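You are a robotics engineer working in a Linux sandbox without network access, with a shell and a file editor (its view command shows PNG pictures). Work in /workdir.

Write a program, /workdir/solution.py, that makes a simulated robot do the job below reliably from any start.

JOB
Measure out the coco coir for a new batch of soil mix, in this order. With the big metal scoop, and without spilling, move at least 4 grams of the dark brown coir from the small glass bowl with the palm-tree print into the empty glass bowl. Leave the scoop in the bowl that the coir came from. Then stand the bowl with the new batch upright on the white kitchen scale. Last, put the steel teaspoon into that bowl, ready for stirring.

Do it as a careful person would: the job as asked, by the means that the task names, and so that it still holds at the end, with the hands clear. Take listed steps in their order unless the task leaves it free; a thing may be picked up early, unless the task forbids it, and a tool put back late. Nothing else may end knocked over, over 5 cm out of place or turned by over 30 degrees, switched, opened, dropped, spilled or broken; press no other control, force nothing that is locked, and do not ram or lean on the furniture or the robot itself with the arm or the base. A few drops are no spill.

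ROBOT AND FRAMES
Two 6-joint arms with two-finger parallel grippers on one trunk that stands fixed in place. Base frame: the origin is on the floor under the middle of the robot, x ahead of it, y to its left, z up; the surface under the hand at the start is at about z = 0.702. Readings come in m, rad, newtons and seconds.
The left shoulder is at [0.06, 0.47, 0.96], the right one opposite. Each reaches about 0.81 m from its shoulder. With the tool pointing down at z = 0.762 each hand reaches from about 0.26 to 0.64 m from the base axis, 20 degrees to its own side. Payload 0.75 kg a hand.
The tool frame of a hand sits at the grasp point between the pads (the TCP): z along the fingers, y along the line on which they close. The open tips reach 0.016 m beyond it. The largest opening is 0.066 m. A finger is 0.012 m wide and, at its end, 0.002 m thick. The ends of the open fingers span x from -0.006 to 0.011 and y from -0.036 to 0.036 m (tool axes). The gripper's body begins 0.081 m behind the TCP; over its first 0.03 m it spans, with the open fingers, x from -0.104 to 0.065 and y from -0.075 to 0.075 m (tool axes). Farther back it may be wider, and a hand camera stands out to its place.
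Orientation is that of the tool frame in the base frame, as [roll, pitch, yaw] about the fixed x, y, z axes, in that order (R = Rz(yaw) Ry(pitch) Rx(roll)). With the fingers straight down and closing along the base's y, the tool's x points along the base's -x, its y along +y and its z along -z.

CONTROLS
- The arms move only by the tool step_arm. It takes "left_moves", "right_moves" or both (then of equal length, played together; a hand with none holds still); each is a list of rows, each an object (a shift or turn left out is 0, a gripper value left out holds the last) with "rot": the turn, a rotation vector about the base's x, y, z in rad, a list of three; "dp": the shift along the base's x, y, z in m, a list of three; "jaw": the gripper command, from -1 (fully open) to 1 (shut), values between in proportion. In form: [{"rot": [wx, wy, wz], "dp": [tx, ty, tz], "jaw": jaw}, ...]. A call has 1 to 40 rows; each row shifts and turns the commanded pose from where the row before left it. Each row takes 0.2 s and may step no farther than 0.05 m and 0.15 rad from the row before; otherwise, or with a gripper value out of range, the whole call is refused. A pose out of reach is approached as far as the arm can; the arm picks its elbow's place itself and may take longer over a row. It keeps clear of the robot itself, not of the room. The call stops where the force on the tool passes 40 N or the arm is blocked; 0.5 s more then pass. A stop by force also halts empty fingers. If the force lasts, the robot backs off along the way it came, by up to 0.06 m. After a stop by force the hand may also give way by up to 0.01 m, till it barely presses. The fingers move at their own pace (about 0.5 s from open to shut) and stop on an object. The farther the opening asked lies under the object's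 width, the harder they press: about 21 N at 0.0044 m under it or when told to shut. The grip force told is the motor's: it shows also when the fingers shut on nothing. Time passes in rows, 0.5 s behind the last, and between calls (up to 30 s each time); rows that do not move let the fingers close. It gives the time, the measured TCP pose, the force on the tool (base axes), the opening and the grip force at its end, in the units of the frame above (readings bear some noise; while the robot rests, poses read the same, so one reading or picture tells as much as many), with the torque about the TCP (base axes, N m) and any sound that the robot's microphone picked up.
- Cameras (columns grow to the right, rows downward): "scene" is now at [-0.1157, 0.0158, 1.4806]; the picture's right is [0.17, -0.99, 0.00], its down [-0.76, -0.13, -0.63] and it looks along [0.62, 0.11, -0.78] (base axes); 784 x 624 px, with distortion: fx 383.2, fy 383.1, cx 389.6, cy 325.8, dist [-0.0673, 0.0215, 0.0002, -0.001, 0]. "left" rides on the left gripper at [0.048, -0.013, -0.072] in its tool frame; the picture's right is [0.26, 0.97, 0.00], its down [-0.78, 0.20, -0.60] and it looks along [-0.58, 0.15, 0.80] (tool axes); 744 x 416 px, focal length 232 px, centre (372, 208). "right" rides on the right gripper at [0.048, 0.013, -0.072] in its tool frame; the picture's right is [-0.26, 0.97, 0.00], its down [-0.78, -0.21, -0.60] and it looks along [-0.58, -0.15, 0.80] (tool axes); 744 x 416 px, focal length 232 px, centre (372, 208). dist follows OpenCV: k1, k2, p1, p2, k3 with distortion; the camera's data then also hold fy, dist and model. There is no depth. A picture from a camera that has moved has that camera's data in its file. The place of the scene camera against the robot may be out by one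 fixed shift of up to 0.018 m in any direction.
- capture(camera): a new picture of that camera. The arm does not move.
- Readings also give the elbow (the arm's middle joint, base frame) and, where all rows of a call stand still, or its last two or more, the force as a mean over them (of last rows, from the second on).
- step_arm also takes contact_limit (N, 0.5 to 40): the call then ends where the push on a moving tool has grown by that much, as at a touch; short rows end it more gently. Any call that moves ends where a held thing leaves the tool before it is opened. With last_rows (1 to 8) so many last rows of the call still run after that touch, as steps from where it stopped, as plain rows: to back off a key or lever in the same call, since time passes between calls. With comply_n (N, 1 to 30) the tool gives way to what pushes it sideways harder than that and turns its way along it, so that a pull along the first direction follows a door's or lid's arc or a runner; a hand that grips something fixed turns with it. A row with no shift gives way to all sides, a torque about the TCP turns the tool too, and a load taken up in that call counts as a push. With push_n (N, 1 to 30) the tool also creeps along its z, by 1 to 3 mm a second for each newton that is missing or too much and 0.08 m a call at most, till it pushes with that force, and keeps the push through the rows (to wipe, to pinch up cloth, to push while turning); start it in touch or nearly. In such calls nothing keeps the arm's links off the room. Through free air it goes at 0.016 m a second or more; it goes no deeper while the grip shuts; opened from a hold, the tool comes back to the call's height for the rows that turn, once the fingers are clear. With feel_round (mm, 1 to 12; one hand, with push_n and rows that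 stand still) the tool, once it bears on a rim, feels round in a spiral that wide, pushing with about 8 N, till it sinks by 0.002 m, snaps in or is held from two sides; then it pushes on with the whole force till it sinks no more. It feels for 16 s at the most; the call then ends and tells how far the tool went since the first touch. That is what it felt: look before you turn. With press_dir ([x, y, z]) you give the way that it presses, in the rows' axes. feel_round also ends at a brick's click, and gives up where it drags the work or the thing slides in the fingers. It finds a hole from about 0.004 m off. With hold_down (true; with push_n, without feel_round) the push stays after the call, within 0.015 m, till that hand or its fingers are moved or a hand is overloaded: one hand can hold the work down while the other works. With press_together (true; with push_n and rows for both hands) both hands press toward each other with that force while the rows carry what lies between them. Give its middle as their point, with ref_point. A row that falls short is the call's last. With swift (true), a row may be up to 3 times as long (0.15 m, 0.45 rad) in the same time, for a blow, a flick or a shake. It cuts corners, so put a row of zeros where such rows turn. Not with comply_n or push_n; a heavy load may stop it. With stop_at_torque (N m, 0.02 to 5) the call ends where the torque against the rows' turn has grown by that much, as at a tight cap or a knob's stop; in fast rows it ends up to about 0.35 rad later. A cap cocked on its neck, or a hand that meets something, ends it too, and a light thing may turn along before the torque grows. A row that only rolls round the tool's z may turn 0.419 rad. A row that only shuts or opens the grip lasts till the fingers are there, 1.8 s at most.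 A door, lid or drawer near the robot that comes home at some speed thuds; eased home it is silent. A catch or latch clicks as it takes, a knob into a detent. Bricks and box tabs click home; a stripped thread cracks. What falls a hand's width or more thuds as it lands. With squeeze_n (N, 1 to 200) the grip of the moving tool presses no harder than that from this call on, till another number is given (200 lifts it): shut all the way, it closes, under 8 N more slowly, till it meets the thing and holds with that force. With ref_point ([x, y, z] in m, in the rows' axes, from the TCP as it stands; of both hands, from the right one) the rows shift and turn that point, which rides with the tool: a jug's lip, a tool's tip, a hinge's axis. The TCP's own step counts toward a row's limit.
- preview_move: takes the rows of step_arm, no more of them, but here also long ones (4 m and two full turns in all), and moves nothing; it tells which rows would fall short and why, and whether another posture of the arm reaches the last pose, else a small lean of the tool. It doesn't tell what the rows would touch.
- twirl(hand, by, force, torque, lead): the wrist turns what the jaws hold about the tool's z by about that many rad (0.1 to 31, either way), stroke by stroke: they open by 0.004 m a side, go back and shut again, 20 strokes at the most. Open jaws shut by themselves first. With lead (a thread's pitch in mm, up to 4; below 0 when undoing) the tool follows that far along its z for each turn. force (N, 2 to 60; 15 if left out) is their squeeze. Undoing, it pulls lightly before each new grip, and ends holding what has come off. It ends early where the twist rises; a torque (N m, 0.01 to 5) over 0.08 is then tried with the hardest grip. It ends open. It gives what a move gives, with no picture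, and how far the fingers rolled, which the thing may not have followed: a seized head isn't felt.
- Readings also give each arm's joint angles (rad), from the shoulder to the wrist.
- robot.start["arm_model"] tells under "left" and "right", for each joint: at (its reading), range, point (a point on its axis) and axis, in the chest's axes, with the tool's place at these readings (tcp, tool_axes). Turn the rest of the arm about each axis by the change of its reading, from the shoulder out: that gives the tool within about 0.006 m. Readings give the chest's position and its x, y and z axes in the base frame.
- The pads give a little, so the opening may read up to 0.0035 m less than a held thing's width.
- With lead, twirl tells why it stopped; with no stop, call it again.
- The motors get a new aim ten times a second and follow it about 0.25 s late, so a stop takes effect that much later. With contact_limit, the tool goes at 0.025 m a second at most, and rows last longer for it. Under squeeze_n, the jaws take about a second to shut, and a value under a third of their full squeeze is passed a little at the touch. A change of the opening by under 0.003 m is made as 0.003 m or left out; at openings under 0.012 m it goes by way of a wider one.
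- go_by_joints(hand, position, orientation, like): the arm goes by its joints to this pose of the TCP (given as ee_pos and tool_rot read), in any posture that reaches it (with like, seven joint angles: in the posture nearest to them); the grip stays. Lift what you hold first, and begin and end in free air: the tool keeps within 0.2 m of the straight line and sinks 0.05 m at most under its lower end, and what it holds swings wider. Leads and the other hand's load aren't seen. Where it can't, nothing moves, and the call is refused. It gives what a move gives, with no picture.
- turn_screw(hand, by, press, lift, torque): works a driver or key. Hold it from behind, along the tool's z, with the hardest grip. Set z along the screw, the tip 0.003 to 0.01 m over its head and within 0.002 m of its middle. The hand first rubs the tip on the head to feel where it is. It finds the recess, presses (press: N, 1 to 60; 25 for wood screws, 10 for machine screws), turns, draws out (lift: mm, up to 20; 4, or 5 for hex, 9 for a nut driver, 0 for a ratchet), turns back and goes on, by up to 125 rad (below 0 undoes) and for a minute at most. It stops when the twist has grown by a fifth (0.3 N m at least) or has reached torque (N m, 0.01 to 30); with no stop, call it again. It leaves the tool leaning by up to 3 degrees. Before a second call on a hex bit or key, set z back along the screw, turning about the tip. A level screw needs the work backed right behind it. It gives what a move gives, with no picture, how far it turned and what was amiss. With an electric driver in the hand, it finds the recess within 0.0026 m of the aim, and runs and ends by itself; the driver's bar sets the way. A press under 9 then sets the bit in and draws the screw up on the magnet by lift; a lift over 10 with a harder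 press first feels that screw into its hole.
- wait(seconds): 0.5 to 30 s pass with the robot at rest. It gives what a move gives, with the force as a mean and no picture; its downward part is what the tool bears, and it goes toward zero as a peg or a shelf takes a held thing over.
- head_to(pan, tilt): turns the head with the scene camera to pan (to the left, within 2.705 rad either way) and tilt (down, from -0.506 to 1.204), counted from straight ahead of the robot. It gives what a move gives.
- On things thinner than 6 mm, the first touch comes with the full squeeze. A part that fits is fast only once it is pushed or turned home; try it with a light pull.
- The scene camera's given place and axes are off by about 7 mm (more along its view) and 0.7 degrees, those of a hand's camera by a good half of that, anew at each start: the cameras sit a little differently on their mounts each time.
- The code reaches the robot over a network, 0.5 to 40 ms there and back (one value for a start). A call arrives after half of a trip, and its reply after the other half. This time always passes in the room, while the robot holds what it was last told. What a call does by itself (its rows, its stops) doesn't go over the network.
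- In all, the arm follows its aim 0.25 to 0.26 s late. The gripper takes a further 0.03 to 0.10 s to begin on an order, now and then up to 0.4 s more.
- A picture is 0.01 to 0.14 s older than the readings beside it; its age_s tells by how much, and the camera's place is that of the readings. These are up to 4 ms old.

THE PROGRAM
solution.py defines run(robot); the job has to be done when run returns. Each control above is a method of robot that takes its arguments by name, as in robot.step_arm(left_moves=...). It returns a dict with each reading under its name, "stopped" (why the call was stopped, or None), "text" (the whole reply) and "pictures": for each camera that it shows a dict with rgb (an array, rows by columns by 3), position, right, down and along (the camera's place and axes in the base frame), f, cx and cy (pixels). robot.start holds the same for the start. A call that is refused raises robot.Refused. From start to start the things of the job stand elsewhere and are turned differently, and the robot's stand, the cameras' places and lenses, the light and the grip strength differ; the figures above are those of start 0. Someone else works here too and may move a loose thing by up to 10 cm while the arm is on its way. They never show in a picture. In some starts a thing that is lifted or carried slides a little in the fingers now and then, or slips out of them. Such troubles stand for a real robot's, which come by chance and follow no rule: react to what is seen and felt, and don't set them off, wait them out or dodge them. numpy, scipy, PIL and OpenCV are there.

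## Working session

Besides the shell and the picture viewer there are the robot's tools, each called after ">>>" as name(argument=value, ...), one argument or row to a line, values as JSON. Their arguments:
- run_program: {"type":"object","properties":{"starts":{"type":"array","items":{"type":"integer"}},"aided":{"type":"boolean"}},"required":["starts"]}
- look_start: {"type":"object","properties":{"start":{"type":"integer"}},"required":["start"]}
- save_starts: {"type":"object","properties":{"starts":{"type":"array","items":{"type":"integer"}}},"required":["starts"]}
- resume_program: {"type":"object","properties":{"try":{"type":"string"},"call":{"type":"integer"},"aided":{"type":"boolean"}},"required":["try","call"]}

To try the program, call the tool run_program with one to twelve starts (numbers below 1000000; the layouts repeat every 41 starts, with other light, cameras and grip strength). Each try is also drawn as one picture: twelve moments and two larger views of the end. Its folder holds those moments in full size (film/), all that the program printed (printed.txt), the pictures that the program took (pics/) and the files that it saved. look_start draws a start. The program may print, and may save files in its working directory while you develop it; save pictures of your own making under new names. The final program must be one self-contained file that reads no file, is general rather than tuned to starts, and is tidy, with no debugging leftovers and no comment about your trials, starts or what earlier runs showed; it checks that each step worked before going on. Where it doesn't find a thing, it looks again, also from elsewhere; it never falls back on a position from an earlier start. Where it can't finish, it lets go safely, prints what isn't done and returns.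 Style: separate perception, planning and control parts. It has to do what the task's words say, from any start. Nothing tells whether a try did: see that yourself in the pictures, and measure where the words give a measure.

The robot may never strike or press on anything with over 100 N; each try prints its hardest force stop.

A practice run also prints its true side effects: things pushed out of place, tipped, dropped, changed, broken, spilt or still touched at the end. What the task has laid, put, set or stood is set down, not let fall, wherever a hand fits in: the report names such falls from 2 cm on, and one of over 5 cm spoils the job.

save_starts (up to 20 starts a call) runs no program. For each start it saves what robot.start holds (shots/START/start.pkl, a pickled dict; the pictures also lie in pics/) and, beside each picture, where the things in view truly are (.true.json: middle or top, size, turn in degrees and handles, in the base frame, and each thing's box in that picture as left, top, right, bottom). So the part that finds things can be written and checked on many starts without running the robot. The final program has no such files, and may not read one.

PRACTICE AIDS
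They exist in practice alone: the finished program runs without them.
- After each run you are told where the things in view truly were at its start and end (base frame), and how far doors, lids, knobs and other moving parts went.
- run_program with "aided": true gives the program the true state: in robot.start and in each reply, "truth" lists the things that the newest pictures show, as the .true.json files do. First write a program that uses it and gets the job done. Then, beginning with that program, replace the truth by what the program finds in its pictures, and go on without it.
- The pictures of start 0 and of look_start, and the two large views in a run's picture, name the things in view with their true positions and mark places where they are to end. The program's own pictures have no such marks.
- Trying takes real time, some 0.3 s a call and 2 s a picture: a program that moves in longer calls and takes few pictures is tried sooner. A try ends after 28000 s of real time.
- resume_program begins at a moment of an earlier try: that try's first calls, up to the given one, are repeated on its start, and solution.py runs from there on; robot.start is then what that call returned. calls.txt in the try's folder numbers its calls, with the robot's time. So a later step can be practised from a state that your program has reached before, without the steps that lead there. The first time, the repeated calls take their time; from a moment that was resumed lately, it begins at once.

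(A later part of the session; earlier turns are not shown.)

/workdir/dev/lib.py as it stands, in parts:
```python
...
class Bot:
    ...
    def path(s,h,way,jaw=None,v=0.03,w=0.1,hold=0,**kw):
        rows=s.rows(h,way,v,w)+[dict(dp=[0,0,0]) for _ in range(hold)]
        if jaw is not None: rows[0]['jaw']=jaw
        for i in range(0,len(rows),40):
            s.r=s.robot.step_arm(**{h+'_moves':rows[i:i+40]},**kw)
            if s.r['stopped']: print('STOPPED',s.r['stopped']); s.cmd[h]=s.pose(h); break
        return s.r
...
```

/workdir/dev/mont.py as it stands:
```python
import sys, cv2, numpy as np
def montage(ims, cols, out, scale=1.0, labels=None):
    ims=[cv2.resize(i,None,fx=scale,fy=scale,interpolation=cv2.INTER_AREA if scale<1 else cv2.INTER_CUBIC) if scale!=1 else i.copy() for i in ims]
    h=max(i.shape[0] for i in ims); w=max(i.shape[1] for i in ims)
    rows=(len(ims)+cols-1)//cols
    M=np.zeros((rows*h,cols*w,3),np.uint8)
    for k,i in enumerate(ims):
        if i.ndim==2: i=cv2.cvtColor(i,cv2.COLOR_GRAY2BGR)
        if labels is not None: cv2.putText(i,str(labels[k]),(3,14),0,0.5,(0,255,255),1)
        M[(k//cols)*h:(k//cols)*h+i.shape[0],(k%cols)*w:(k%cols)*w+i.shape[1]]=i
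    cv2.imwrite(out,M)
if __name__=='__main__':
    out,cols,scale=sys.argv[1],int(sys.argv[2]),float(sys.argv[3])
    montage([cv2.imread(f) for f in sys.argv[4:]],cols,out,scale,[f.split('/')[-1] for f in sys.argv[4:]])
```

>>> run_program(
  starts=[416,417,418,419,420,421,422,423],
)

```text
start 416: the program ran to its end; ended at 577 s after 281 calls; force stops 0; side effects: none; picture: runs/047_start416/film.png
truly, at the start (base frame, m): flour scoop middle [0.319, -0.161, 0.723], turned 96.0 degrees; small palm-print bowl middle [0.46, -0.12, 0.738], turned -90.0 degrees; medium palm-print bowl middle [0.37, 0.05, 0.742], turned -90.0 degrees; kitchen scale pan top [0.338, 0.24, 0.72], turned -90.0 degrees; teaspoon middle [0.531, 0.095, 0.709], turned -58.0 degrees; kitchen scale middle [0.32, 0.24, 0.711], turned -90.0 degrees; small flamingo bowl middle [0.61, 0.295, 0.738], turned -35.0 degrees; small nursery pot middle [0.495, -0.32, 0.744], turned -90.0 degrees; plain glass tumbler middle [0.515, 0.425, 0.745], turned -20.0 degrees; potted climbing plant middle [0.69, -0.27, 0.815], turned -90.0 degrees; paper cocktail parasol middle [0.821, 0.22, 0.83], turned -85.0 degrees
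truly, at the end (base frame, m): flour scoop middle [0.415, -0.091, 0.791], turned 150.0 degrees; small palm-print bowl middle [0.46, -0.12, 0.738], turned -90.0 degrees; medium palm-print bowl middle [0.336, 0.239, 0.76], turned -89.0 degrees; kitchen scale pan top [0.338, 0.24, 0.72], turned -90.0 degrees; teaspoon middle [0.328, 0.246, 0.759], turned -44.0 degrees; wooden spoon middle [0.25, -0.6, 0.71], turned -90.0 degrees; plain glass tumbler middle [0.515, 0.425, 0.745], turned -20.0 degrees; measuring jug middle [0.5, -0.75, 0.774], turned -70.0 degrees; small nursery pot middle [0.495, -0.32, 0.744], turned -90.0 degrees
truly, parts that move: kitchen scale tare button slides from 0 (shut) to 2 (open) mm: -0 at the start, -0 to -0 on the way, -0 at the end

start 417: the program ran to its end; ended at 1166 s after 560 calls; force stops 0; side effects: none; picture: runs/047_start417/film.png
truly, at the start (base frame, m): flour scoop middle [0.308, -0.189, 0.723], turned 33.0 degrees; small palm-print bowl middle [0.51, -0.12, 0.738], turned -90.0 degrees; medium palm-print bowl middle [0.42, 0.05, 0.742], turned -90.0 degrees; kitchen scale pan top [0.388, 0.24, 0.72], turned -90.0 degrees; teaspoon middle [0.61, 0.09, 0.709], turned -163.0 degrees; kitchen scale tare button middle [0.284, 0.185, 0.721], slid to -0.0 (shut 0.0, open 0.002); kitchen scale middle [0.37, 0.24, 0.711], turned -90.0 degrees
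truly, at the end (base frame, m): flour scoop middle [0.461, -0.104, 0.789], turned 165.0 degrees; small palm-print bowl middle [0.51, -0.12, 0.738], turned -90.0 degrees; medium palm-print bowl middle [0.39, 0.237, 0.76], turned -94.0 degrees; kitchen scale pan top [0.388, 0.24, 0.72], turned -90.0 degrees; teaspoon middle [0.38, 0.25, 0.759], turned -78.0 degrees; wooden spoon middle [0.3, -0.6, 0.71], turned -90.0 degrees; plain glass tumbler middle [0.565, 0.425, 0.745], turned -20.0 degrees; small nursery pot middle [0.545, -0.32, 0.744], turned -90.0 degrees; measuring jug middle [0.55, -0.75, 0.774], turned -70.0 degrees; kitchen scale middle [0.37, 0.24, 0.711], turned -90.0 degrees
truly, parts that move: kitchen scale tare button slides from 0 (shut) to 2 (open) mm: -0 at the start, -0 to -0 on the way, -0 at the end; left table drawer slides from 0 (shut) to 300 (open) mm: 0 at the start, 0 to 0 on the way, 0 at the end
Setback: the right arm stopped: stopped in row 13 (right hand): the held thing left the tool; the commanded pose is now the measured one.

start 418: the program ran to its end; ended at 372 s after 180 calls; force stops 0; side effects: none; picture: runs/047_start418/film.png
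truly, at the start (base frame, m): flour scoop middle [0.27, -0.291, 0.723], turned -81.0 degrees; small palm-print bowl middle [0.41, -0.17, 0.738], turned -90.0 degrees; medium palm-print bowl middle [0.32, 0.0, 0.742], turned -90.0 degrees; kitchen scale pan top [0.288, 0.19, 0.72], turned -90.0 degrees; teaspoon middle [0.493, 0.012, 0.709], turned -23.0 degrees; small nursery pot middle [0.445, -0.37, 0.744], turned -90.0 degrees; potted climbing plant middle [0.64, -0.32, 0.815], turned -90.0 degrees; kitchen scale tare button middle [0.184, 0.135, 0.721], slid to -0.0 (shut 0.0, open 0.002); kitchen scale middle [0.27, 0.19, 0.711], turned -90.0 degrees
truly, at the end (base frame, m): flour scoop middle [0.172, -0.306, 0.723], turned -110.0 degrees; small palm-print bowl middle [0.41, -0.17, 0.738], turned -90.0 degrees; medium palm-print bowl middle [0.32, 0.0, 0.742], turned -90.0 degrees; kitchen scale pan top [0.288, 0.19, 0.72], turned -90.0 degrees; teaspoon middle [0.493, 0.012, 0.709], turned -23.0 degrees; small nursery pot middle [0.445, -0.37, 0.744], turned -90.0 degrees; plain glass tumbler middle [0.465, 0.375, 0.745], turned -20.0 degrees; wooden spoon middle [0.2, -0.65, 0.71], turned -90.0 degrees; measuring jug middle [0.45, -0.8, 0.774], turned -70.0 degrees; potted climbing plant middle [0.64, -0.32, 0.815], turned -90.0 degrees; palm-print tumbler middle [0.59, 0.385, 0.745], turned 0.0 degrees
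truly, parts that move: kitchen scale tare button slides from 0 (shut) to 2 (open) mm: -0 at the start, -0 to -0 on the way, -0 at the end
Setback: the scoop isn't where it was.
Setback: the scoop can't be picked up where it lies.
Setback: the scoop can't be picked up where it lies.
Setback: the scoop can't be picked up where it lies.
Setback: the scoop can't be picked up where it lies.
Setback: the scoop can't be picked up where it lies.
Setback: the scoop can't be picked up where it lies.
Setback: the scoop can't be picked up where it lies.
Setback: the scoop can't be picked up where it lies.
Setback: the scoop can't be picked up where it lies.
Setback: the scoop can't be picked up where it lies.
Setback: the scoop can't be picked up where it lies.
Setback: the scoop can't be picked up where it lies.
Setback: the scoop can't be picked up where it lies.
Setback: the scoop can't be picked up where it lies.
Setback: the scoop can't be picked up where it lies.
Stopped, since the scoop can't be picked up where it lies. Not done: moving the coir into the empty bowl; leaving the scoop in the coir bowl; standing the batch on the scale; putting the teaspoon in.

start 419: the program ran to its end; ended at 659 s after 308 calls; force stops 0; side effects: none; picture: runs/047_start419/film.png
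truly, at the start (base frame, m): flour scoop middle [0.249, -0.136, 0.723], turned 92.0 degrees; small palm-print bowl middle [0.51, -0.12, 0.738], turned -90.0 degrees; medium palm-print bowl middle [0.42, 0.05, 0.742], turned -90.0 degrees; kitchen scale pan top [0.388, 0.24, 0.72], turned -90.0 degrees; teaspoon middle [0.603, 0.103, 0.709], turned -33.0 degrees; kitchen scale middle [0.37, 0.24, 0.711], turned -90.0 degrees; kitchen scale tare button middle [0.284, 0.185, 0.721], slid to -0.0 (shut 0.0, open 0.002); small flamingo bowl middle [0.66, 0.295, 0.738], turned -35.0 degrees; plain glass tumbler middle [0.565, 0.425, 0.745], turned -20.0 degrees; small nursery pot middle [0.545, -0.32, 0.744], turned -90.0 degrees
truly, at the end (base frame, m): flour scoop middle [0.473, -0.086, 0.788], turned 136.0 degrees; small palm-print bowl middle [0.51, -0.12, 0.738], turned -90.0 degrees; medium palm-print bowl middle [0.39, 0.24, 0.76], turned -70.0 degrees; kitchen scale pan top [0.388, 0.24, 0.72], turned -90.0 degrees; teaspoon middle [0.381, 0.251, 0.76], turned -47.0 degrees; wooden spoon middle [0.3, -0.6, 0.71], turned -90.0 degrees; plain glass tumbler middle [0.565, 0.425, 0.745], turned -20.0 degrees; small nursery pot middle [0.545, -0.32, 0.744], turned -90.0 degrees; measuring jug middle [0.55, -0.75, 0.774], turned -70.0 degrees; kitchen scale middle [0.37, 0.24, 0.711], turned -90.0 degrees
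truly, parts that move: kitchen scale tare button slides from 0 (shut) to 2 (open) mm: -0 at the start, -0 to -0 on the way, -0 at the end

start 420: the program ran to its end; ended at 893 s after 440 calls; force stops 0; side effects: none; picture: runs/047_start420/film.png
truly, at the start (base frame, m): flour scoop middle [0.27, -0.4, 0.723], turned -86.0 degrees; small palm-print bowl middle [0.41, -0.22, 0.738], turned -90.0 degrees; medium palm-print bowl middle [0.32, -0.05, 0.742], turned -90.0 degrees; kitchen scale pan top [0.288, 0.14, 0.72], turned -90.0 degrees; teaspoon middle [0.497, -0.021, 0.709], turned -36.0 degrees; kitchen scale middle [0.27, 0.14, 0.711], turned -90.0 degrees; small nursery pot middle [0.445, -0.42, 0.744], turned -90.0 degrees; potted climbing plant middle [0.64, -0.37, 0.815], turned -90.0 degrees
truly, at the end (base frame, m): flour scoop middle [0.376, -0.257, 0.788], turned -136.0 degrees; small palm-print bowl middle [0.41, -0.22, 0.738], turned -90.0 degrees; medium palm-print bowl middle [0.288, 0.14, 0.76], turned -94.0 degrees; kitchen scale pan top [0.288, 0.14, 0.72], turned -90.0 degrees; teaspoon middle [0.28, 0.152, 0.759], turned -75.0 degrees; small nursery pot middle [0.445, -0.42, 0.744], turned -90.0 degrees; plain glass tumbler middle [0.465, 0.325, 0.745], turned -20.0 degrees; potted climbing plant middle [0.64, -0.37, 0.815], turned -90.0 degrees; wooden spoon middle [0.2, -0.7, 0.71], turned -90.0 degrees
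truly, parts that move: kitchen scale tare button slides from 0 (shut) to 2 (open) mm: -0 at the start, -0 to -0 on the way, -0 at the end
Setback: the right arm stopped: stopped in row 11 (right hand): the held thing left the tool; the commanded pose is now the measured one.

start 421: the program ran to its end; ended at 628 s after 297 calls; force stops 0; side effects: none; picture: runs/047_start421/film.png
truly, at the start (base frame, m): flour scoop middle [0.293, -0.381, 0.723], turned 113.0 degrees; small palm-print bowl middle [0.46, -0.22, 0.738], turned -90.0 degrees; medium palm-print bowl middle [0.37, -0.05, 0.742], turned -90.0 degrees; kitchen scale pan top [0.338, 0.14, 0.72], turned -90.0 degrees; teaspoon middle [0.48, 0.05, 0.709], turned -90.0 degrees; small nursery pot middle [0.495, -0.42, 0.744], turned -90.0 degrees; kitchen scale tare button middle [0.234, 0.085, 0.721], slid to -0.0 (shut 0.0, open 0.002); kitchen scale middle [0.32, 0.14, 0.711], turned -90.0 degrees; potted climbing plant middle [0.69, -0.37, 0.815], turned -90.0 degrees
truly, at the end (base frame, m): flour scoop middle [0.408, -0.205, 0.791], turned 167.0 degrees; small palm-print bowl middle [0.46, -0.22, 0.738], turned -90.0 degrees; medium palm-print bowl middle [0.337, 0.139, 0.76], turned -96.0 degrees; kitchen scale pan top [0.338, 0.14, 0.72], turned -90.0 degrees; teaspoon middle [0.333, 0.153, 0.76], turned -42.0 degrees; small nursery pot middle [0.495, -0.42, 0.744], turned -90.0 degrees; wooden spoon middle [0.25, -0.7, 0.71], turned -90.0 degrees; plain glass tumbler middle [0.515, 0.325, 0.745], turned -20.0 degrees
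truly, parts that move: kitchen scale tare button slides from 0 (shut) to 2 (open) mm: -0 at the start, -0 to -0 on the way, -0 at the end

start 422: the program ran to its end; ended at 838 s after 383 calls; force stops 0; side effects: none; picture: runs/047_start422/film.png
truly, at the start (base frame, m): flour scoop middle [0.258, -0.123, 0.723], turned 162.0 degrees; small palm-print bowl middle [0.46, -0.07, 0.738], turned -90.0 degrees; medium palm-print bowl middle [0.37, 0.1, 0.742], turned -90.0 degrees; kitchen scale pan top [0.338, 0.29, 0.72], turned -90.0 degrees; teaspoon middle [0.557, 0.107, 0.709], turned 57.0 degrees; kitchen scale middle [0.32, 0.29, 0.711], turned -90.0 degrees; plain glass tumbler middle [0.515, 0.475, 0.745], turned -20.0 degrees; small flamingo bowl middle [0.61, 0.345, 0.738], turned -35.0 degrees; kitchen scale tare button middle [0.234, 0.235, 0.721], slid to -0.0 (shut 0.0, open 0.002); small nursery pot middle [0.495, -0.27, 0.744], turned -90.0 degrees; palm-print tumbler middle [0.64, 0.485, 0.745], turned 0.0 degrees; potted climbing plant middle [0.69, -0.22, 0.815], turned -90.0 degrees; paper cocktail parasol middle [0.821, 0.27, 0.83], turned -85.0 degrees
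truly, at the end (base frame, m): flour scoop middle [0.419, -0.102, 0.787], turned -136.0 degrees; small palm-print bowl middle [0.46, -0.07, 0.738], turned -90.0 degrees; medium palm-print bowl middle [0.336, 0.291, 0.76], turned -96.0 degrees; kitchen scale pan top [0.338, 0.29, 0.72], turned -90.0 degrees; teaspoon middle [0.336, 0.302, 0.759], turned -96.0 degrees; wooden spoon middle [0.25, -0.55, 0.71], turned -90.0 degrees; plain glass tumbler middle [0.515, 0.475, 0.745], turned -20.0 degrees; measuring jug middle [0.5, -0.7, 0.774], turned -70.0 degrees; kitchen scale middle [0.32, 0.29, 0.711], turned -90.0 degrees; small nursery pot middle [0.495, -0.27, 0.744], turned -90.0 degrees
truly, parts that move: kitchen scale tare button slides from 0 (shut) to 2 (open) mm: -0 at the start, -0 to -0 on the way, -0 at the end; plant mister bottle trigger turns from 0 (shut) to 20 (open) degrees: -0 at the start, -0 to -0 on the way, -0 at the end

start 423: the program ran to its end; ended at 906 s after 422 calls; force stops 0; side effects: none; picture: runs/047_start423/film.png
truly, at the start (base frame, m): flour scoop middle [0.31, -0.22, 0.723], turned 90.0 degrees; small palm-print bowl middle [0.437, -0.21, 0.738], turned 86.0 degrees; medium palm-print bowl middle [0.37, 0.0, 0.742], turned -90.0 degrees; kitchen scale pan top [0.338, 0.19, 0.72], turned -90.0 degrees; teaspoon middle [0.542, 0.059, 0.709], turned -26.0 degrees; small nursery pot middle [0.495, -0.37, 0.744], turned -90.0 degrees; potted climbing plant middle [0.69, -0.32, 0.815], turned -90.0 degrees; kitchen scale tare button middle [0.234, 0.135, 0.721], slid to -0.0 (shut 0.0, open 0.002); kitchen scale middle [0.32, 0.19, 0.711], turned -90.0 degrees
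truly, at the end (base frame, m): flour scoop middle [0.402, -0.167, 0.791], turned 134.0 degrees; small palm-print bowl middle [0.437, -0.21, 0.738], turned 86.0 degrees; medium palm-print bowl middle [0.335, 0.189, 0.76], turned -93.0 degrees; kitchen scale pan top [0.338, 0.19, 0.72], turned -90.0 degrees; teaspoon middle [0.328, 0.196, 0.759], turned -49.0 degrees; small nursery pot middle [0.495, -0.37, 0.744], turned -90.0 degrees; wooden spoon middle [0.25, -0.65, 0.71], turned -90.0 degrees; plain glass tumbler middle [0.515, 0.375, 0.745], turned -20.0 degrees; measuring jug middle [0.5, -0.8, 0.774], turned -70.0 degrees
truly, parts that move: kitchen scale tare button slides from 0 (shut) to 2 (open) mm: -0 at the start, -0 to -0 on the way, -0 at the end
```

```bash
cd /workdir; d=runs/047_start418; ls $d/pics | grep png | sed -n 20,36p | tr '\n' ' '; python3 - <<'E'
import sys,glob,cv2; sys.path.insert(0,'/workdir/dev')
from mont import montage
fs=sorted(glob.glob('/workdir/runs/047_start418/pics/*.png'))[21:33]
montage([cv2.resize(cv2.imread(f),(744,416)) for f in fs],3,'/workdir/view/a.png',0.62,[f.split('/')[-1] for f in fs])
E
```

```text
067_scene.png 071_right.png 074_right.png 075_scene.png 080_right.png 081_scene.png 086_right.png 089_right.png 090_scene.png 093_right.png 097_right.png 098_scene.png 102_right.png 105_right.png 106_scene.png 110_right.png 113_right.png 
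```

View /workdir/view/a.png

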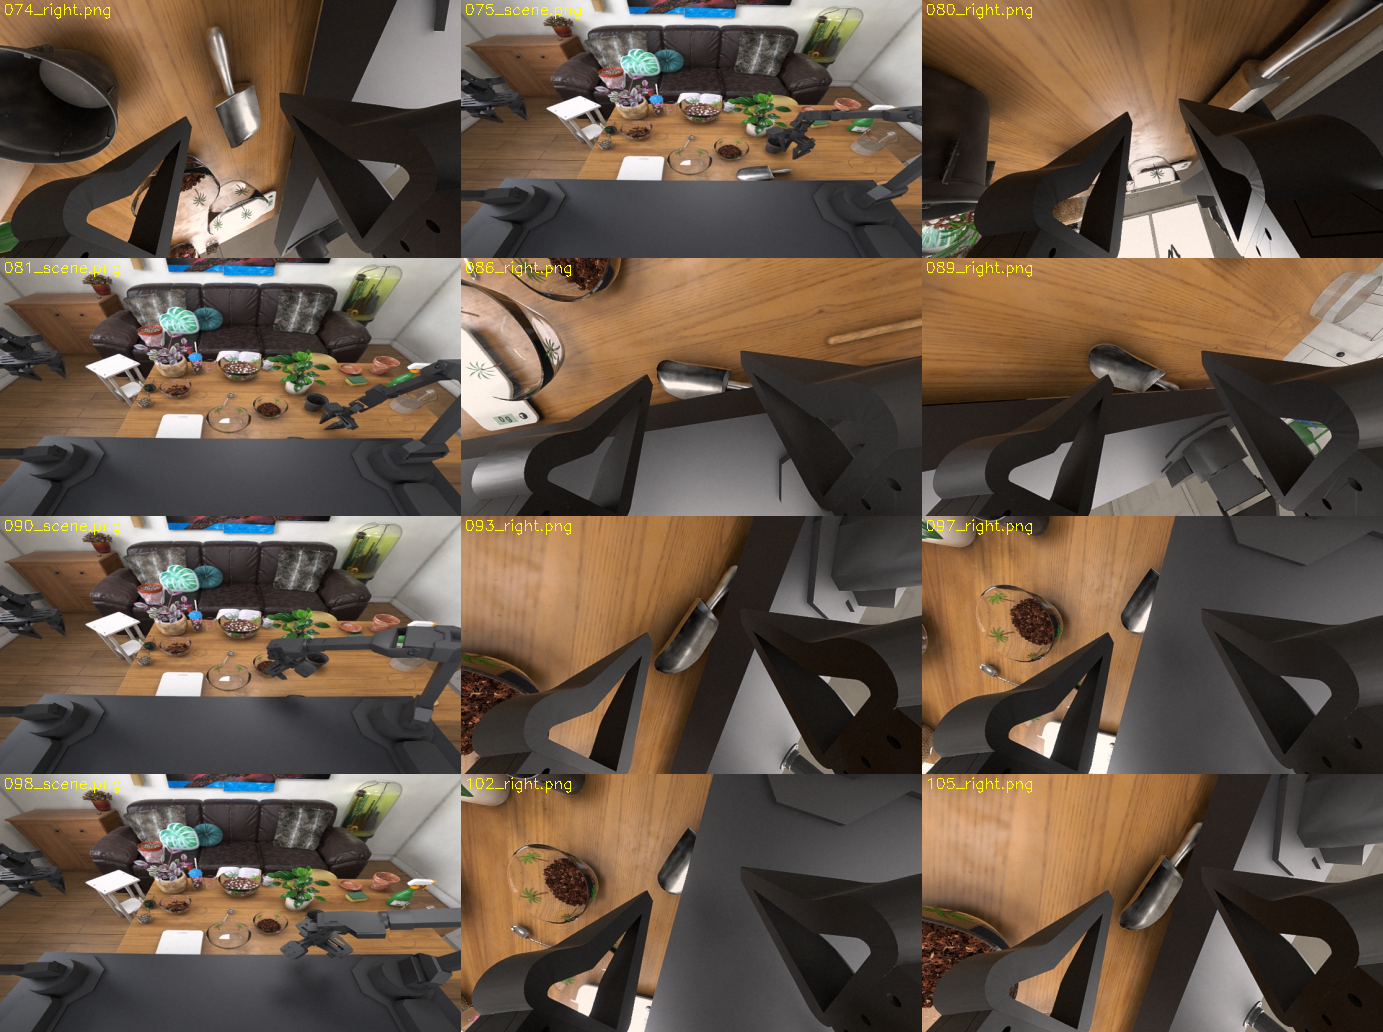

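```bash
cd /workdir; ls; wc -l src/*; cat src/50_planning.py
```

```text
__pycache__
dev
pics
runs
shots
solution.py
src
start0
view
   273 src/10_geometry.py
   244 src/15_shapes.py
   179 src/20_control.py
   102 src/30_calibration.py
   399 src/40_perception.py
   447 src/50_planning.py
   435 src/60_job.py
  2079 total


# =============================================================================
# Planning
# =============================================================================

HEADINGS = np.radians(np.arange(-180, 180, 15))
TURNS = Pose(R=rot_z(HEADINGS))
HOVER = 0.05
MARGIN = 0.045
GAPE = 0.036
# The scoop, tip up, with its load over the middle of a bowl.
POISED = Pose(UP * (BATCH_BOWL.height + 0.06), rot_y(np.radians(-10))) @ Pose(-SCOOP.LOAD)


class World:
    """Where things stand, as last seen, and what has gone amiss.

    That is: the grips that failed, the poses from which things slipped out of the fingers,
    and how much of the safety margins is given up for want of room.
    """

    def __init__(self):
        self.poses = {}
        self.clutter = Clutter({}, [])
        self.failed_grips = []
        self.lost_at = {}
        self.leeway = 0.0

    def distance(self, points, ignore=()):
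        """How far the points lie from the robot's base plate and from the things."""
        nearest = box_distance(points, *PLATE) - 0.008
        for shape, pose in self.poses.items():
            if shape not in ignore:
                nearest = np.minimum(nearest, shape.distance(pose.inv().apply(points)))
        return nearest

    def scoop_over_bowls(self):
        """Whether the scoop's load is in or over one of the bowls, or between them."""
        line = np.linspace(self.poses[COIR_BOWL].p, self.poses[BATCH_BOWL].p, 5)
        return np.linalg.norm((line - self.poses[SCOOP].apply(SCOOP.LOAD))[:, :2], axis=1).min() < 0.07


def hold_across(point, lean, roll, flip):
    """Tool poses on a handle that lies along x: straight down, but leaning toward x and rolled about it."""
    return Pose(point, rot_x(roll) @ rot_y(np.pi - lean) @ rot_z(np.where(flip, 0, np.pi)))


def lowered(bowl, poses, points, gap):
    """The poses, in the bowl's frame, moved up or down till the points lie that gap over the glass."""
    return poses.shifted(bowl.lift(poses.apply(points), gap)[..., None] * UP)


def kept_over(poses, points, height):
    """The poses, raised where the points would lie under that height."""
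    return poses.shifted(np.maximum(height - poses.apply(points)[..., 2].min(-1), 0)[..., None] * UP)


def digging(course, near_gap):
    """Poses of the scoop in the coir bowl, for its pitches (degrees) and its tip's places from the middle."""
    pitch, place = np.transpose(course)
    R = rot_y(np.radians(pitch))
    poses = Pose(place[:, None] * [1, 0, 0] - turned(R, SCOOP.TIP), R)
    poses = lowered(COIR_BOWL, poses, SCOOP.hull, np.where(SCOOP.hull[:, 0] > 0.09, 0.002, near_gap))
    return kept_over(poses, SCOOP.handle_balls[:, :3], BATCH_BOWL.height + 0.026)


def pouring(aside, twist):
    """Poses of the scoop over the batch bowl's floor from level to past upright, tipping aside and twisting."""
    overturn = np.radians(98) + 0.15 * np.abs(aside)
    last = Pose(R=rot_z(twist) @ rot_exp(overturn[:, None] * heading(aside + np.pi / 2)))
    R = Pose().toward(last[:, None], np.arange(1, 9) / 8).R
    poses = lowered(BATCH_BOWL, Pose(-turned(R, SCOOP.LOAD), R), SCOOP.hull, 0.012)
    poses = kept_over(poses, SCOOP.hull, 0.04)
    return Pose.courses(POISED, *(poses[:, k] for k in range(8)))


def carrying(start, end, height, pivot):
    """Seven poses that lift a thing, take it across and set it down; it turns about its pivot on the way."""
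    first, last = ((pose @ Pose(pivot)) for pose in (start, end))
    top = np.maximum(first.p[..., 2], last.p[..., 2]) + height
    first, last = (pose.shifted((top - pose.p[..., 2])[..., None] * UP) for pose in (first, last))
    across = [first.toward(last, share) @ Pose(-pivot) for share in np.linspace(0, 1, 5)]
    return Pose.courses(start, *across, end)


def ferry_stops(poses):
    """Poses of the scoop, about level, with its load over the line between the bowls; and how awkward each is."""
    first, last = (poses[bowl].p + POISED.apply(SCOOP.LOAD) for bowl in (COIR_BOWL, BATCH_BOWL))
    shares = np.linspace(0, 1, int(np.linalg.norm(last - first) / 0.054) + 2)
    share, rise, pitch, roll, yaw = combinations(shares, [0.0, 0.035], np.radians([-12, 0, 14]),
                                                 np.radians([-14, 0, 14]), HEADINGS)
    stops = Pose(first + np.outer(share, last - first) + np.outer(rise, UP), rot_z(yaw) @ rot_y(pitch) @ rot_x(roll))
    low_over_rims = (rise == 0) & (share % 1 > 0)
    return stops @ Pose(-SCOOP.LOAD), 9 * (pitch + 0.21)**2 + 2 * np.abs(roll) + 0.4 * low_over_rims


def dipping(pose):
    """The scoop's poses from poised over the coir bowl to one in it, with its load over the bowl all the while."""
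    load = Pose(SCOOP.LOAD)
    turning = (POISED @ load).toward((pose @ load).shifted(UP * 0.05), np.linspace(0, 1, 5))
    return Pose.chain(turning @ load.inv(), pose.shifted(UP * 0.025))


def entered(ways, skipped):
    """The ways as they are and, at a cost, without their first poses: for a scoop that can't be held level."""
    late = ways[:, np.maximum(np.arange(ways.shape[1]), skipped)]
    return Pose(np.r_[ways.p, late.p], np.r_[ways.R, late.R]), np.repeat([0.0, 0.6], ways.shape[0])


def gape_for(askew):
    """How wide the fingers open for a thing that lies askew between them."""
    return GAPE if abs(bearing(askew.R[:, 0])) < 0.5 else 1.5 * GAPE


def closing_in(shape, tools, gape=GAPE):
    """Courses of the open hand toward holds: from hovering to as near as the table lets the fingertips come."""
    way = unit(-tools.R[..., 2] + (10 * UP if shape is SPOON else 0))
    lack = TABLE + 0.002 - tools.apply(HAND.tips(gape))[..., 2].min(-1)
    short = np.maximum(lack, 0) / np.maximum(way[..., 2], 0.3)
    return Pose.courses(*(tools.shifted(way * (short + more)[..., None]) for more in (HOVER, HOVER / 2, 0)))


def carried(shape, hold):
    """The balls of a held thing in the tool's frame."""
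    return placed(hold.inv(), shape.balls)


def scoop_holds():
    """Holds on the scoop, how awkward each is, and how far askew the fingers may close.

    On the handle's neck, with the fingertips against the pan, it can't droop.
    A pinch of the pan's wall only serves to move it.
    """
    lean, roll, flip = combinations(np.radians([0, 10, 20, 30, 40]), np.radians([-15, 0, 15, 30]), [False, True])
    neck = hold_across(np.zeros(3), lean, roll, flip)
    neck = neck.shifted(np.outer(neck.apply(HAND.tips(0.0))[..., 0].max(-1) + 0.001, [-1, 0, 0]))
    x, side, tilt, inward, turn = combinations([0.03, 0.06], [-1, 1], np.radians([-20, 0, 20]),
                                               np.radians([-5, 10, 25]), [False, True])
    wall = hold_across(np.c_[x, side * 0.036, 0.014 + 0 * x], tilt, -side * inward, turn)
    awkward = np.r_[0.5 * np.abs(roll - 0.1), 0.3 + np.abs(tilt) + 1.5 * np.abs(inward - 0.17)]
    return Pose.chain(neck, wall), awkward, np.zeros(1)


def spoon_holds():
    """The same for the teaspoon, with the tips of the shut fingers just over the table."""
    leans = np.radians([-52, -44, -36, -27, -15, 0, 15, 27, 36, 44, 52])
    rolls = np.radians([-17, -10, -5, 0, 5, 10, 17])
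    x, lean, roll, flip = combinations([-0.035, -0.008, 0.012], leans, rolls, [False, True])
    holds = hold_across(np.c_[x, 0 * x, 0.005 + 0 * x], lean, roll, flip)
    holds = holds @ Pose([0, 0, -0.012])
    holds = holds.shifted(np.outer(0.001 - holds.apply(HAND.tips(0.006))[..., 2].min(-1), UP))
    return holds, 0.8 * lean**2 + 12 * roll**2 + 20 * np.abs(x + 0.008), np.radians(np.arange(-56, 57, 14))


def cheapest(cost, failure):
    """The index of the least cost."""
    if not np.isfinite(cost).any():
        raise NoWay(failure)
    return np.unravel_index(np.argmin(cost), cost.shape)


STROKE = digging([(65, -0.028), (58, -0.016), (50, -0.001), (43, 0.014), (37, 0.028), (32, 0.035), (26, 0.038),
                  (19, 0.038), (12, 0.038), (4, 0.037), (-4, 0.035), (-12, 0.033)], 0.005)
STROKE = Pose.chain(dipping(STROKE[0]), STROKE, POISED)
BEDDING = digging([(55, -0.008), (45, 0.012), (37, 0.028), (31, 0.039)], 0.003)
BEDDING = Pose.chain(dipping(BEDDING[0]), BEDDING, digging([(29, 0.04)], 0.0))
POUR_ASIDE, POUR_TWIST = combinations(np.radians([-20, 0, 20]), np.radians(np.arange(-120, 121, 30)))
POURS = pouring(POUR_ASIDE, POUR_TWIST)
HOLDS = {SCOOP: scoop_holds(), SPOON: spoon_holds()}


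class Planner:
    """Finds moves for one arm that it can reach and that keep clear of everything."""

    def __init__(self, arm, other, world):
        self.arm, self.other, self.world = arm, other, world

    def tightness(self, q, opening, load, ignore, margin=0.0):
        """For each posture: the least clearance of forearm, hand and load, and a cost for passing close."""
        elbow, wrist, tool = self.arm.kin.links(q)
        parts = [(HAND.fingers(opening), 0.006), (HAND.BODY, 0.03)] + ([] if load is None else [(load, 0.02)])
        riding = np.concatenate([part for part, _ in parts])
        fore = wrist[..., None, :] + np.linspace(0.15, 1, 6)[:, None] * (elbow - wrist)[..., None, :]
        middles = np.concatenate([tool.apply(riding[:, :3]), fore], -2)
        radii = np.r_[riding[:, 3], [0.04] * 6]
        room = np.concatenate([[room] * len(part) for part, room in parts] + [[0.03] * 6])
        firm = np.where(room < 0.03, 0.0, 0.005)
        clear = self.world.distance(middles, ignore) - radii - firm
        if self.other not in ignore:
            clear = np.minimum(clear, ball_distance(middles, self.other.bulk()) - radii - 0.02)
        clear = np.minimum(clear, middles[..., 2] - radii - TABLE + 0.004 - 4 * firm)
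        room = np.maximum(room, margin) - firm
        cost = 30 * np.maximum(room - clear, 0).max(-1)
        cost += 60 * np.maximum(room + radii - self.world.clutter.distance(middles), 0).max(-1)
        return clear.min(-1) + self.world.leeway, cost

    def rate(self, tools, opening, load=None, ignore=(), margin=0.0):
        """A cost for each course of tool poses (the last axis); infinite where it can't be followed."""
        q = self.arm.inverse(tools)
        room, steps = self.arm.room(q).min(-1), np.abs(np.diff(q, axis=-2))
        able = (room > 0.04) & (steps.max((-1, -2), initial=0) < 1.2)
        cost = np.where(able, 8 * np.maximum(0.45 - room, 0)**2 + 0.05 * steps[..., [3, 5]].sum((-1, -2)), np.inf)
        places = np.argwhere(able)
        for k in range(0, len(places), 200):
            index = tuple(places[k:k + 200].T)
            clear, tight = self.tightness(q[index], opening, load, ignore, margin)
            cost[index] += np.where(clear.min(-1) > 0.6 * margin, tight.max(-1), np.inf)
        return cost

    def route(self, goal, load=None, ignore=()):
        """Joint angles by which the arm gets to the goal's: straight, or rising and drawing in on the way."""
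        start, opening = self.arm.target(), self.arm.opening()

        def ways_out(q):
            tool = self.arm.forward(q)
            inward = unit((self.arm.kin.shoulder - tool.p) * [1, 1, 0])
            shifts = [UP * 0.06, UP * 0.14, UP * 0.14 + inward * 0.06, UP * 0.22 + inward * 0.1, -0.08 * tool.R[:, 2]]
            steps = self.arm.inverse(tool.shifted(np.array(shifts)))
            return [[]] + [[step] for step in steps if self.arm.room(step) > 0 and np.abs(step - q).max() < 1.5]

        least = min(0.01, self.tightness(np.array([start, goal]), opening, load, ignore)[0].min() - 0.002)
        middle = (start + goal) / 2
        routes = [[start, *out, *via, *home, goal] for out in ways_out(start) for home in ways_out(goal)
                  for via in ([], [np.r_[middle[0], PARKED[1:3], middle[3:]]])]
        costs = []
        for route in routes:
            legs = np.abs(np.diff(route, axis=0)) @ [1, 1, 1, 0.3, 0.5, 0.3]
            dense = np.concatenate([np.linspace(a, b, int(leg / 0.06) + 2)
                                    for a, b, leg in zip(route, route[1:], legs)])
            clear, tight = self.tightness(dense, opening, load, ignore, MARGIN)
            costs.append(0.5 * legs.sum() + tight.sum() if clear.min() > least else np.inf)
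            if len(costs) == 1 and tight.max() == 0:
                break
        return routes[cheapest(np.array(costs), f"the {self.arm.side} arm finds no free way")[0]][1:]

    def rising(self, load, ignore):
        """The tool's way up by a hand's width at most; a load under the plate's edge is drawn out first."""
        out, aside, height = combinations([0.0, 0.03, 0.06, 0.09], [0.0, -0.04, 0.04], [0.02, 0.05, 0.08, 0.11])
        lifted = self.arm.pose().shifted(UP * 0.012)
        drawn = lifted.shifted(np.c_[out, aside, 0 * out])
        ways = Pose.courses(lifted, *(drawn.shifted(np.outer(share * height, UP)) for share in (0.0, 0.3, 0.6, 1.0)))
        cost = self.rate(ways[:, 1:], 0.018, load, ignore) + 8 * np.hypot(out, aside) - 20 * height
        return ways[cost.argmin()]

    def view(self, points, distance, toward=None, unlike=()):
        """The cost and pose of the best view of the points: clear of the fingers, along a direction, and a new one."""
        point, camera = (points.min(0) + points.max(0)) / 2, self.arm.camera
        around, dip, roll, farther, nod = combinations(HEADINGS[::2], np.radians([28, 40, 55, 70, 85]), HEADINGS[::2],
                                                       [0.0, 0.06, 0.14, 0.25], [0.25, 0.45])
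        aim = rot_z(around) @ rot_y(np.pi / 2 + dip) @ rot_z(roll)
        sight = aim[..., 2]
        R = aim @ rot_x(-0.07 * self.arm.kin.sign) @ rot_y(nod)
        tools = Pose(point - (distance + farther)[:, None] * sight - turned(R, camera.pose.p), R)
        cost = 1 - sight @ unit(-UP if toward is None else toward) + 4 * farther
        cost += 0.04 * np.abs(self.arm.inverse(tools) - self.arm.target()).sum(-1)
        cost += 2.5 * (1 - camera.shows(tools.inv().apply(points)).mean(-1))
        line = point - sight[:, None] * np.linspace(0.06, distance, 5)[:, None]
        cost += 20 * np.maximum(0.03 - ball_distance(line, self.other.bulk()).min(-1), 0)
        for eye in unlike:
            cost += 6 * np.maximum(sight @ unit(point - eye) - 0.8, 0)
        cost += 2 * self.rate(tools[:, None], FULL_OPENING, margin=MARGIN)
        return cost.min(), tools[cost.argmin()]

    def reaching(self, shape, poses, holds, gape=GAPE):
        """The cost of closing in on the thing, or of drawing back from it, at these poses with these holds."""
        tools = poses @ holds
        courses = closing_in(shape, tools, gape)[..., ::2]
        short = np.linalg.norm(tools.p - courses[..., -1].p, axis=-1)
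        allowed = SPOON.underside(holds.apply([0, 0, 0.012])[..., 0]) - 0.001 if shape is SPOON else 0.007
        cost = self.rate(courses, gape, ignore=(shape, self.other)) + np.where(short < allowed, 80 * short, np.inf)
        for failed in self.world.failed_grips:
            alike = (tools.R * failed.R).sum((-1, -2)) > 2.9
            cost += 0.5 * (alike & (np.linalg.norm(tools.p - failed.p, axis=-1) < 0.02))
        return cost

    def picking(self, shape):
        """For each hold on a utensil: the turn that the closing fingers give it, and the cost of taking it so."""
        holds, awkward, skews = HOLDS[shape]
        pivots = holds.apply([0, 0, 0.012]) * [1, 0, 0]
        askew = Pose(pivots, rot_z(skews)[:, None]) @ Pose(-pivots)
        gripped = self.world.poses[shape] @ askew
        reach = np.array([self.reaching(shape, gripped[k], holds, gape_for(askew[k, 0])) for k in range(len(skews))])
        bumping = self.world.distance(gripped.apply(shape.balls[::4, :3]), (shape,)).min(-1) < 0.012
        reach += 2 * skews[:, None]**2 + 4 * np.abs(skews[:, None]) * bumping
        return askew[reach.argmin(0), np.arange(len(awkward))], reach.min(0) + awkward

    def free_places(self, shape):
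        """Poses near a utensil's present one in which it can lie on the table."""
        here = self.world.poses[shape]
        x, y, yaw = combinations(np.arange(-0.2, 0.13, 0.04), np.arange(-0.2, 0.21, 0.04), HEADINGS)
        places = Pose(np.c_[here.p[0] + x, here.p[1] + y, np.full(len(x), TABLE)], rot_z(yaw)) @ shape.LYING
        points = places.apply(shape.balls[::2, :3])
        free = (self.world.distance(points, (shape,)).min(-1) > 0.025) & (points[..., 0].min(-1) > PLATE[1, 0] + 0.03)
        free &= places.p[:, 1] < self.world.poses[SCALE].p[1]
        return places[free & (self.world.clutter.distance(points).min(-1) > 0.02)]

    def shifting(self, shape, places, worth):
        """The best way to move a utensil to one of the places: its cost, the hold, its turn and the way."""
        askew, reach = self.picking(shape)
        first = np.argsort(reach)[:8]
        holds, askew, reach = HOLDS[shape][0][first], askew[first], reach[first]
        leaving = self.reaching(shape, places, holds[:, None])
        best = np.argsort(worth + 0.3 * leaving.min(0))[:60]
        heights = np.array([0.012, 0.04] if shape is SCOOP else [0.012, 0.04, 0.1])
        ways = carrying((self.world.poses[shape] @ askew)[:, None, None], places[best][:, None], heights, shape.GRIP)
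        cost = np.stack([self.rate(ways[k][..., 1:-1] @ holds[k], 0.018, carried(shape, holds[k]), (shape, self.other))
                         for k in range(len(first))])
        cost = 0.3 * (cost + leaving[:, best, None]) + worth[best, None] + 3 * heights + reach[:, None, None]
        k, place, height = np.unravel_index(cost.argmin(), cost.shape)
        return cost.min(), holds[k], askew[k], ways[k, place, height]

    def wielding(self, ways, hold):
        """The cost of the scoop's ways in a bowl: hand and handle have to keep clear."""
        return self.rate(ways @ hold, 0.018, placed(hold.inv(), SCOOP.handle_balls), (SCOOP, self.other))

    def ferries(self, starts, ends, hold):
        """The cost of taking the level scoop from each start to each end, and a function that gives such a way."""
        stops, cost = ferry_stops(self.world.poses)
        cost += self.rate(stops[:, None] @ hold, 0.018, carried(SCOOP, hold), (SCOOP, self.other))
        poses, first = Pose.chain(starts, ends, stops[np.isfinite(cost)]), starts.shape[0]
        cost = np.r_[np.zeros(first + ends.shape[0]), cost[np.isfinite(cost)]]
        loads = poses.apply(SCOOP.LOAD)
        marks = np.c_[self.arm.inverse(poses @ hold) / 0.45, loads / 0.06]
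        widest = cdist(marks, marks, "chebyshev")
        linked = widest < 1
        widest = np.where(cdist(loads[:first, :2], loads[:, :2]) < 0.06, widest[:first], np.inf)
        linked[:first] = widest < np.clip(1.3 * widest[:, first:].min(1, keepdims=True), 1, 4)
        links = linked * (0.005 + cdist(marks, marks)) * (0.05 + 0.1 * (cost + cost[:, None]))
        total, before = dijkstra(links, indices=range(first), return_predecessors=True)

        def way(start, end):
            visited = [first + end]
            while visited[0] != start:
                visited.insert(0, before[start, visited[0]])
            return poses[visited]

        return total[:, first:first + ends.shape[0]], way

    def joining(self, ways, cost, hold):
        """The best of these ways for the scoop as it is now: the ferry over the rims to its start, and the way."""
        cheapest(cost, "the scoop can't be used as it is held")
        ways, cost = ways[np.isfinite(cost)], cost[np.isfinite(cost)]
        start = kept_over(self.world.poses[SCOOP], SCOOP.hull, TABLE + BATCH_BOWL.height + 0.02)
        fares, ferry = self.ferries(start[None], ways[:, 0], hold)
        best, = cheapest(cost + fares[0], "the scoop can't be brought there")
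        return ferry(0, best), ways[best]

    def pours(self, hold):
        """The best pours into the batch bowl for each heading, beginning poised over it, and their costs."""
        headings = self.world.poses[BATCH_BOWL] @ TURNS
        cost = self.wielding(headings[:, None, None] @ POURS[:, [1, 2, 4, 6, 8]], hold) + 0.4 * np.abs(POUR_ASIDE)
        ways, late = entered(headings[:, None] @ POURS[cost.argmin(1)], 1)
        return ways, self.wielding(ways, hold) + late + 0.4 * np.abs(np.tile(POUR_ASIDE[cost.argmin(1)], 2))

    def strokes(self, hold):
        """Strokes through the coir, and their costs with the pour that follows."""
        strokes = (self.world.poses[COIR_BOWL] @ TURNS)[:, None] @ STROKE
        cost = self.wielding(strokes, hold)
        able = np.isfinite(cost)
        if able.any():
            pours, pour_cost = self.pours(hold)
            best = np.argsort(pour_cost)[:10]
            cost[able] += (self.ferries(strokes[able, -1], pours[best, 0], hold)[0] + pour_cost[best]).min(1)
        return strokes, cost

    def scoop_use(self, holds):
        """What the later work costs with each hold on the scoop."""
        return np.array([self.strokes(holds[k])[1].min() if x < 0 else np.inf for k, x in enumerate(holds.p[:, 0])])

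    def beddings(self, hold, next_hold=None):
        """Ways to lay the scoop into the coir bowl, with costs: fit for the next hold, or else out of the way."""
        ways, cost = entered((self.world.poses[COIR_BOWL] @ TURNS)[:, None] @ BEDDING, 2)
        cost += self.wielding(ways, hold) + self.reaching(SCOOP, ways[:, -1], hold)
        if next_hold:
            return ways, cost + 3 * np.tile(np.minimum(self.strokes(next_hold)[1], 3), 2)
        handle = ways[:, -1].apply([-0.09, 0, 0])
        for shape in (BATCH_BOWL, SPOON):
            cost += 6 * np.maximum(0.24 - np.linalg.norm((handle - self.world.poses[shape].p)[:, :2], axis=1), 0)
        return ways, cost

    def sinking(self, bowl, hold):
        """The short way by which a scoop that hangs over a bowl is laid down in it, turned as little as can be."""
        turns = np.radians([0, -10, 10, -20, 20, -35, 35])
        yaws = bearing(np.cross(self.world.poses[SCOOP].R[:, 1], UP)) + turns
        ways = Pose(self.world.poses[bowl].p, rot_z(yaws))[:, None] @ BEDDING[-2:]
        return ways[cheapest(self.wielding(ways, hold) + np.abs(turns), "the scoop can't be laid down where it hangs")]

    def bowl_grip(self, bowl, goal):
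        """A hold on the bowl's rim from which it can be stood at the goal."""
        around, lean, flip = combinations(HEADINGS, np.radians([-30, -15, 0, 15, 30]), [False, True])
        level = bowl.height - 0.014
        wall = np.array([0, np.interp(level, bowl.levels, bowl.radii) - bowl.WALL / 2, level])
        holds = Pose(R=rot_z(around)) @ hold_across(wall, lean, np.radians(-12), flip)
        standing = self.world.poses[bowl]
        cost = self.reaching(bowl, standing, holds) + np.abs(lean)
        best = np.argsort(cost)[:40]
        cost = cost[best] + [self.bowl_ways(bowl, standing, holds[k], goal)[1].min() for k in best]
        return holds[best[cheapest(cost, f"the {bowl.name} can't be reached")]]

    def bowl_ways(self, bowl, start, hold, goal):
        """Ways to stand the held bowl upright at the goal, turned more or less, and their costs."""
        turns = np.radians(np.arange(-120, 121, 15))
        ends = Pose(goal, rot_z(bearing(start.R[:, 0]) + turns))
        rise = max(goal[2], TABLE + SCALE.PAN[2]) + 0.028 - max(goal[2], start.p[2])
        ways = carrying(start, ends, max(rise, 0.0), np.zeros(3))
        ignore = (bowl, SCALE, SPOON, self.other)
        cost = self.rate(ways @ hold, 0.004, ignore=ignore) + 0.3 * np.abs(turns)
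        return ways, cost + self.reaching(bowl, ends, hold)

    def spoon_use(self, holds):
        """What laying the teaspoon into the batch bowl costs with each hold."""
        return self.spoon_ways(holds[:, None, None])[1].min(-1)

    def spoon_ways(self, hold):
        """Ways to lay the held teaspoon on the batch bowl's floor with its handle on the rim, and their costs."""
        R = rot_y(np.radians(38))
        leaning = lowered(BATCH_BOWL, Pose([0.02, 0, 0] - turned(R, SPOON.TIP), R), SPOON.hull, 0.003)
        ways = (self.world.poses[BATCH_BOWL] @ TURNS)[:, None] @ leaning.shifted(np.outer([0.09, 0.03, 0], UP))
        return ways, self.rate(ways @ hold, 0.02, ignore=(SPOON, self.other))


def plan_pick(planners, shape, use_of):
    """How to pick up a utensil: the arm's side, a hold, the turn that the closing fingers give it, and a way.

    The way is None if the hold serves for the later work, whose cost use_of tells.
    Otherwise it lays the utensil where a better hold can be had.
    """
    holds, awkward, _ = HOLDS[shape]
    patience = 5.0 if shape is SCOOP and planners[0].world.scoop_over_bowls() else 1.2
    uses = np.array([use_of(planner, holds) + awkward for planner in planners])
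    user = cheapest(uses, f"the {shape.name} can't be brought where it is needed")[0]
    options = []
    for planner, use in zip(planners, uses):
        askew, reach = planner.picking(shape)
        k = np.argmin(reach + use)
        options.append((reach[k] + use[k], planner.arm.side, holds[k], askew[k], None))
    if min(option[0] for option in options) > uses.min() + patience:
        places, later = planners[user].free_places(shape), np.argsort(uses[user])[:8]
        distance, angle = planners[user].world.poses[shape].gap(places)
        worth = (planners[user].reaching(shape, places[:, None], holds[later]) + uses[user, later]).min(-1)
        for planner in planners:
            if np.isfinite(worth).any() and np.isfinite(planner.picking(shape)[1]).any():
                cost, *move = planner.shifting(shape, places, worth + 1.5 * distance + 0.1 * angle)
                options.append((cost + 0.5, planner.arm.side, *move))
    best, = cheapest(np.array([option[0] for option in options]), f"the {shape.name} can't be picked up where it lies")
    return options[best][1:]
```

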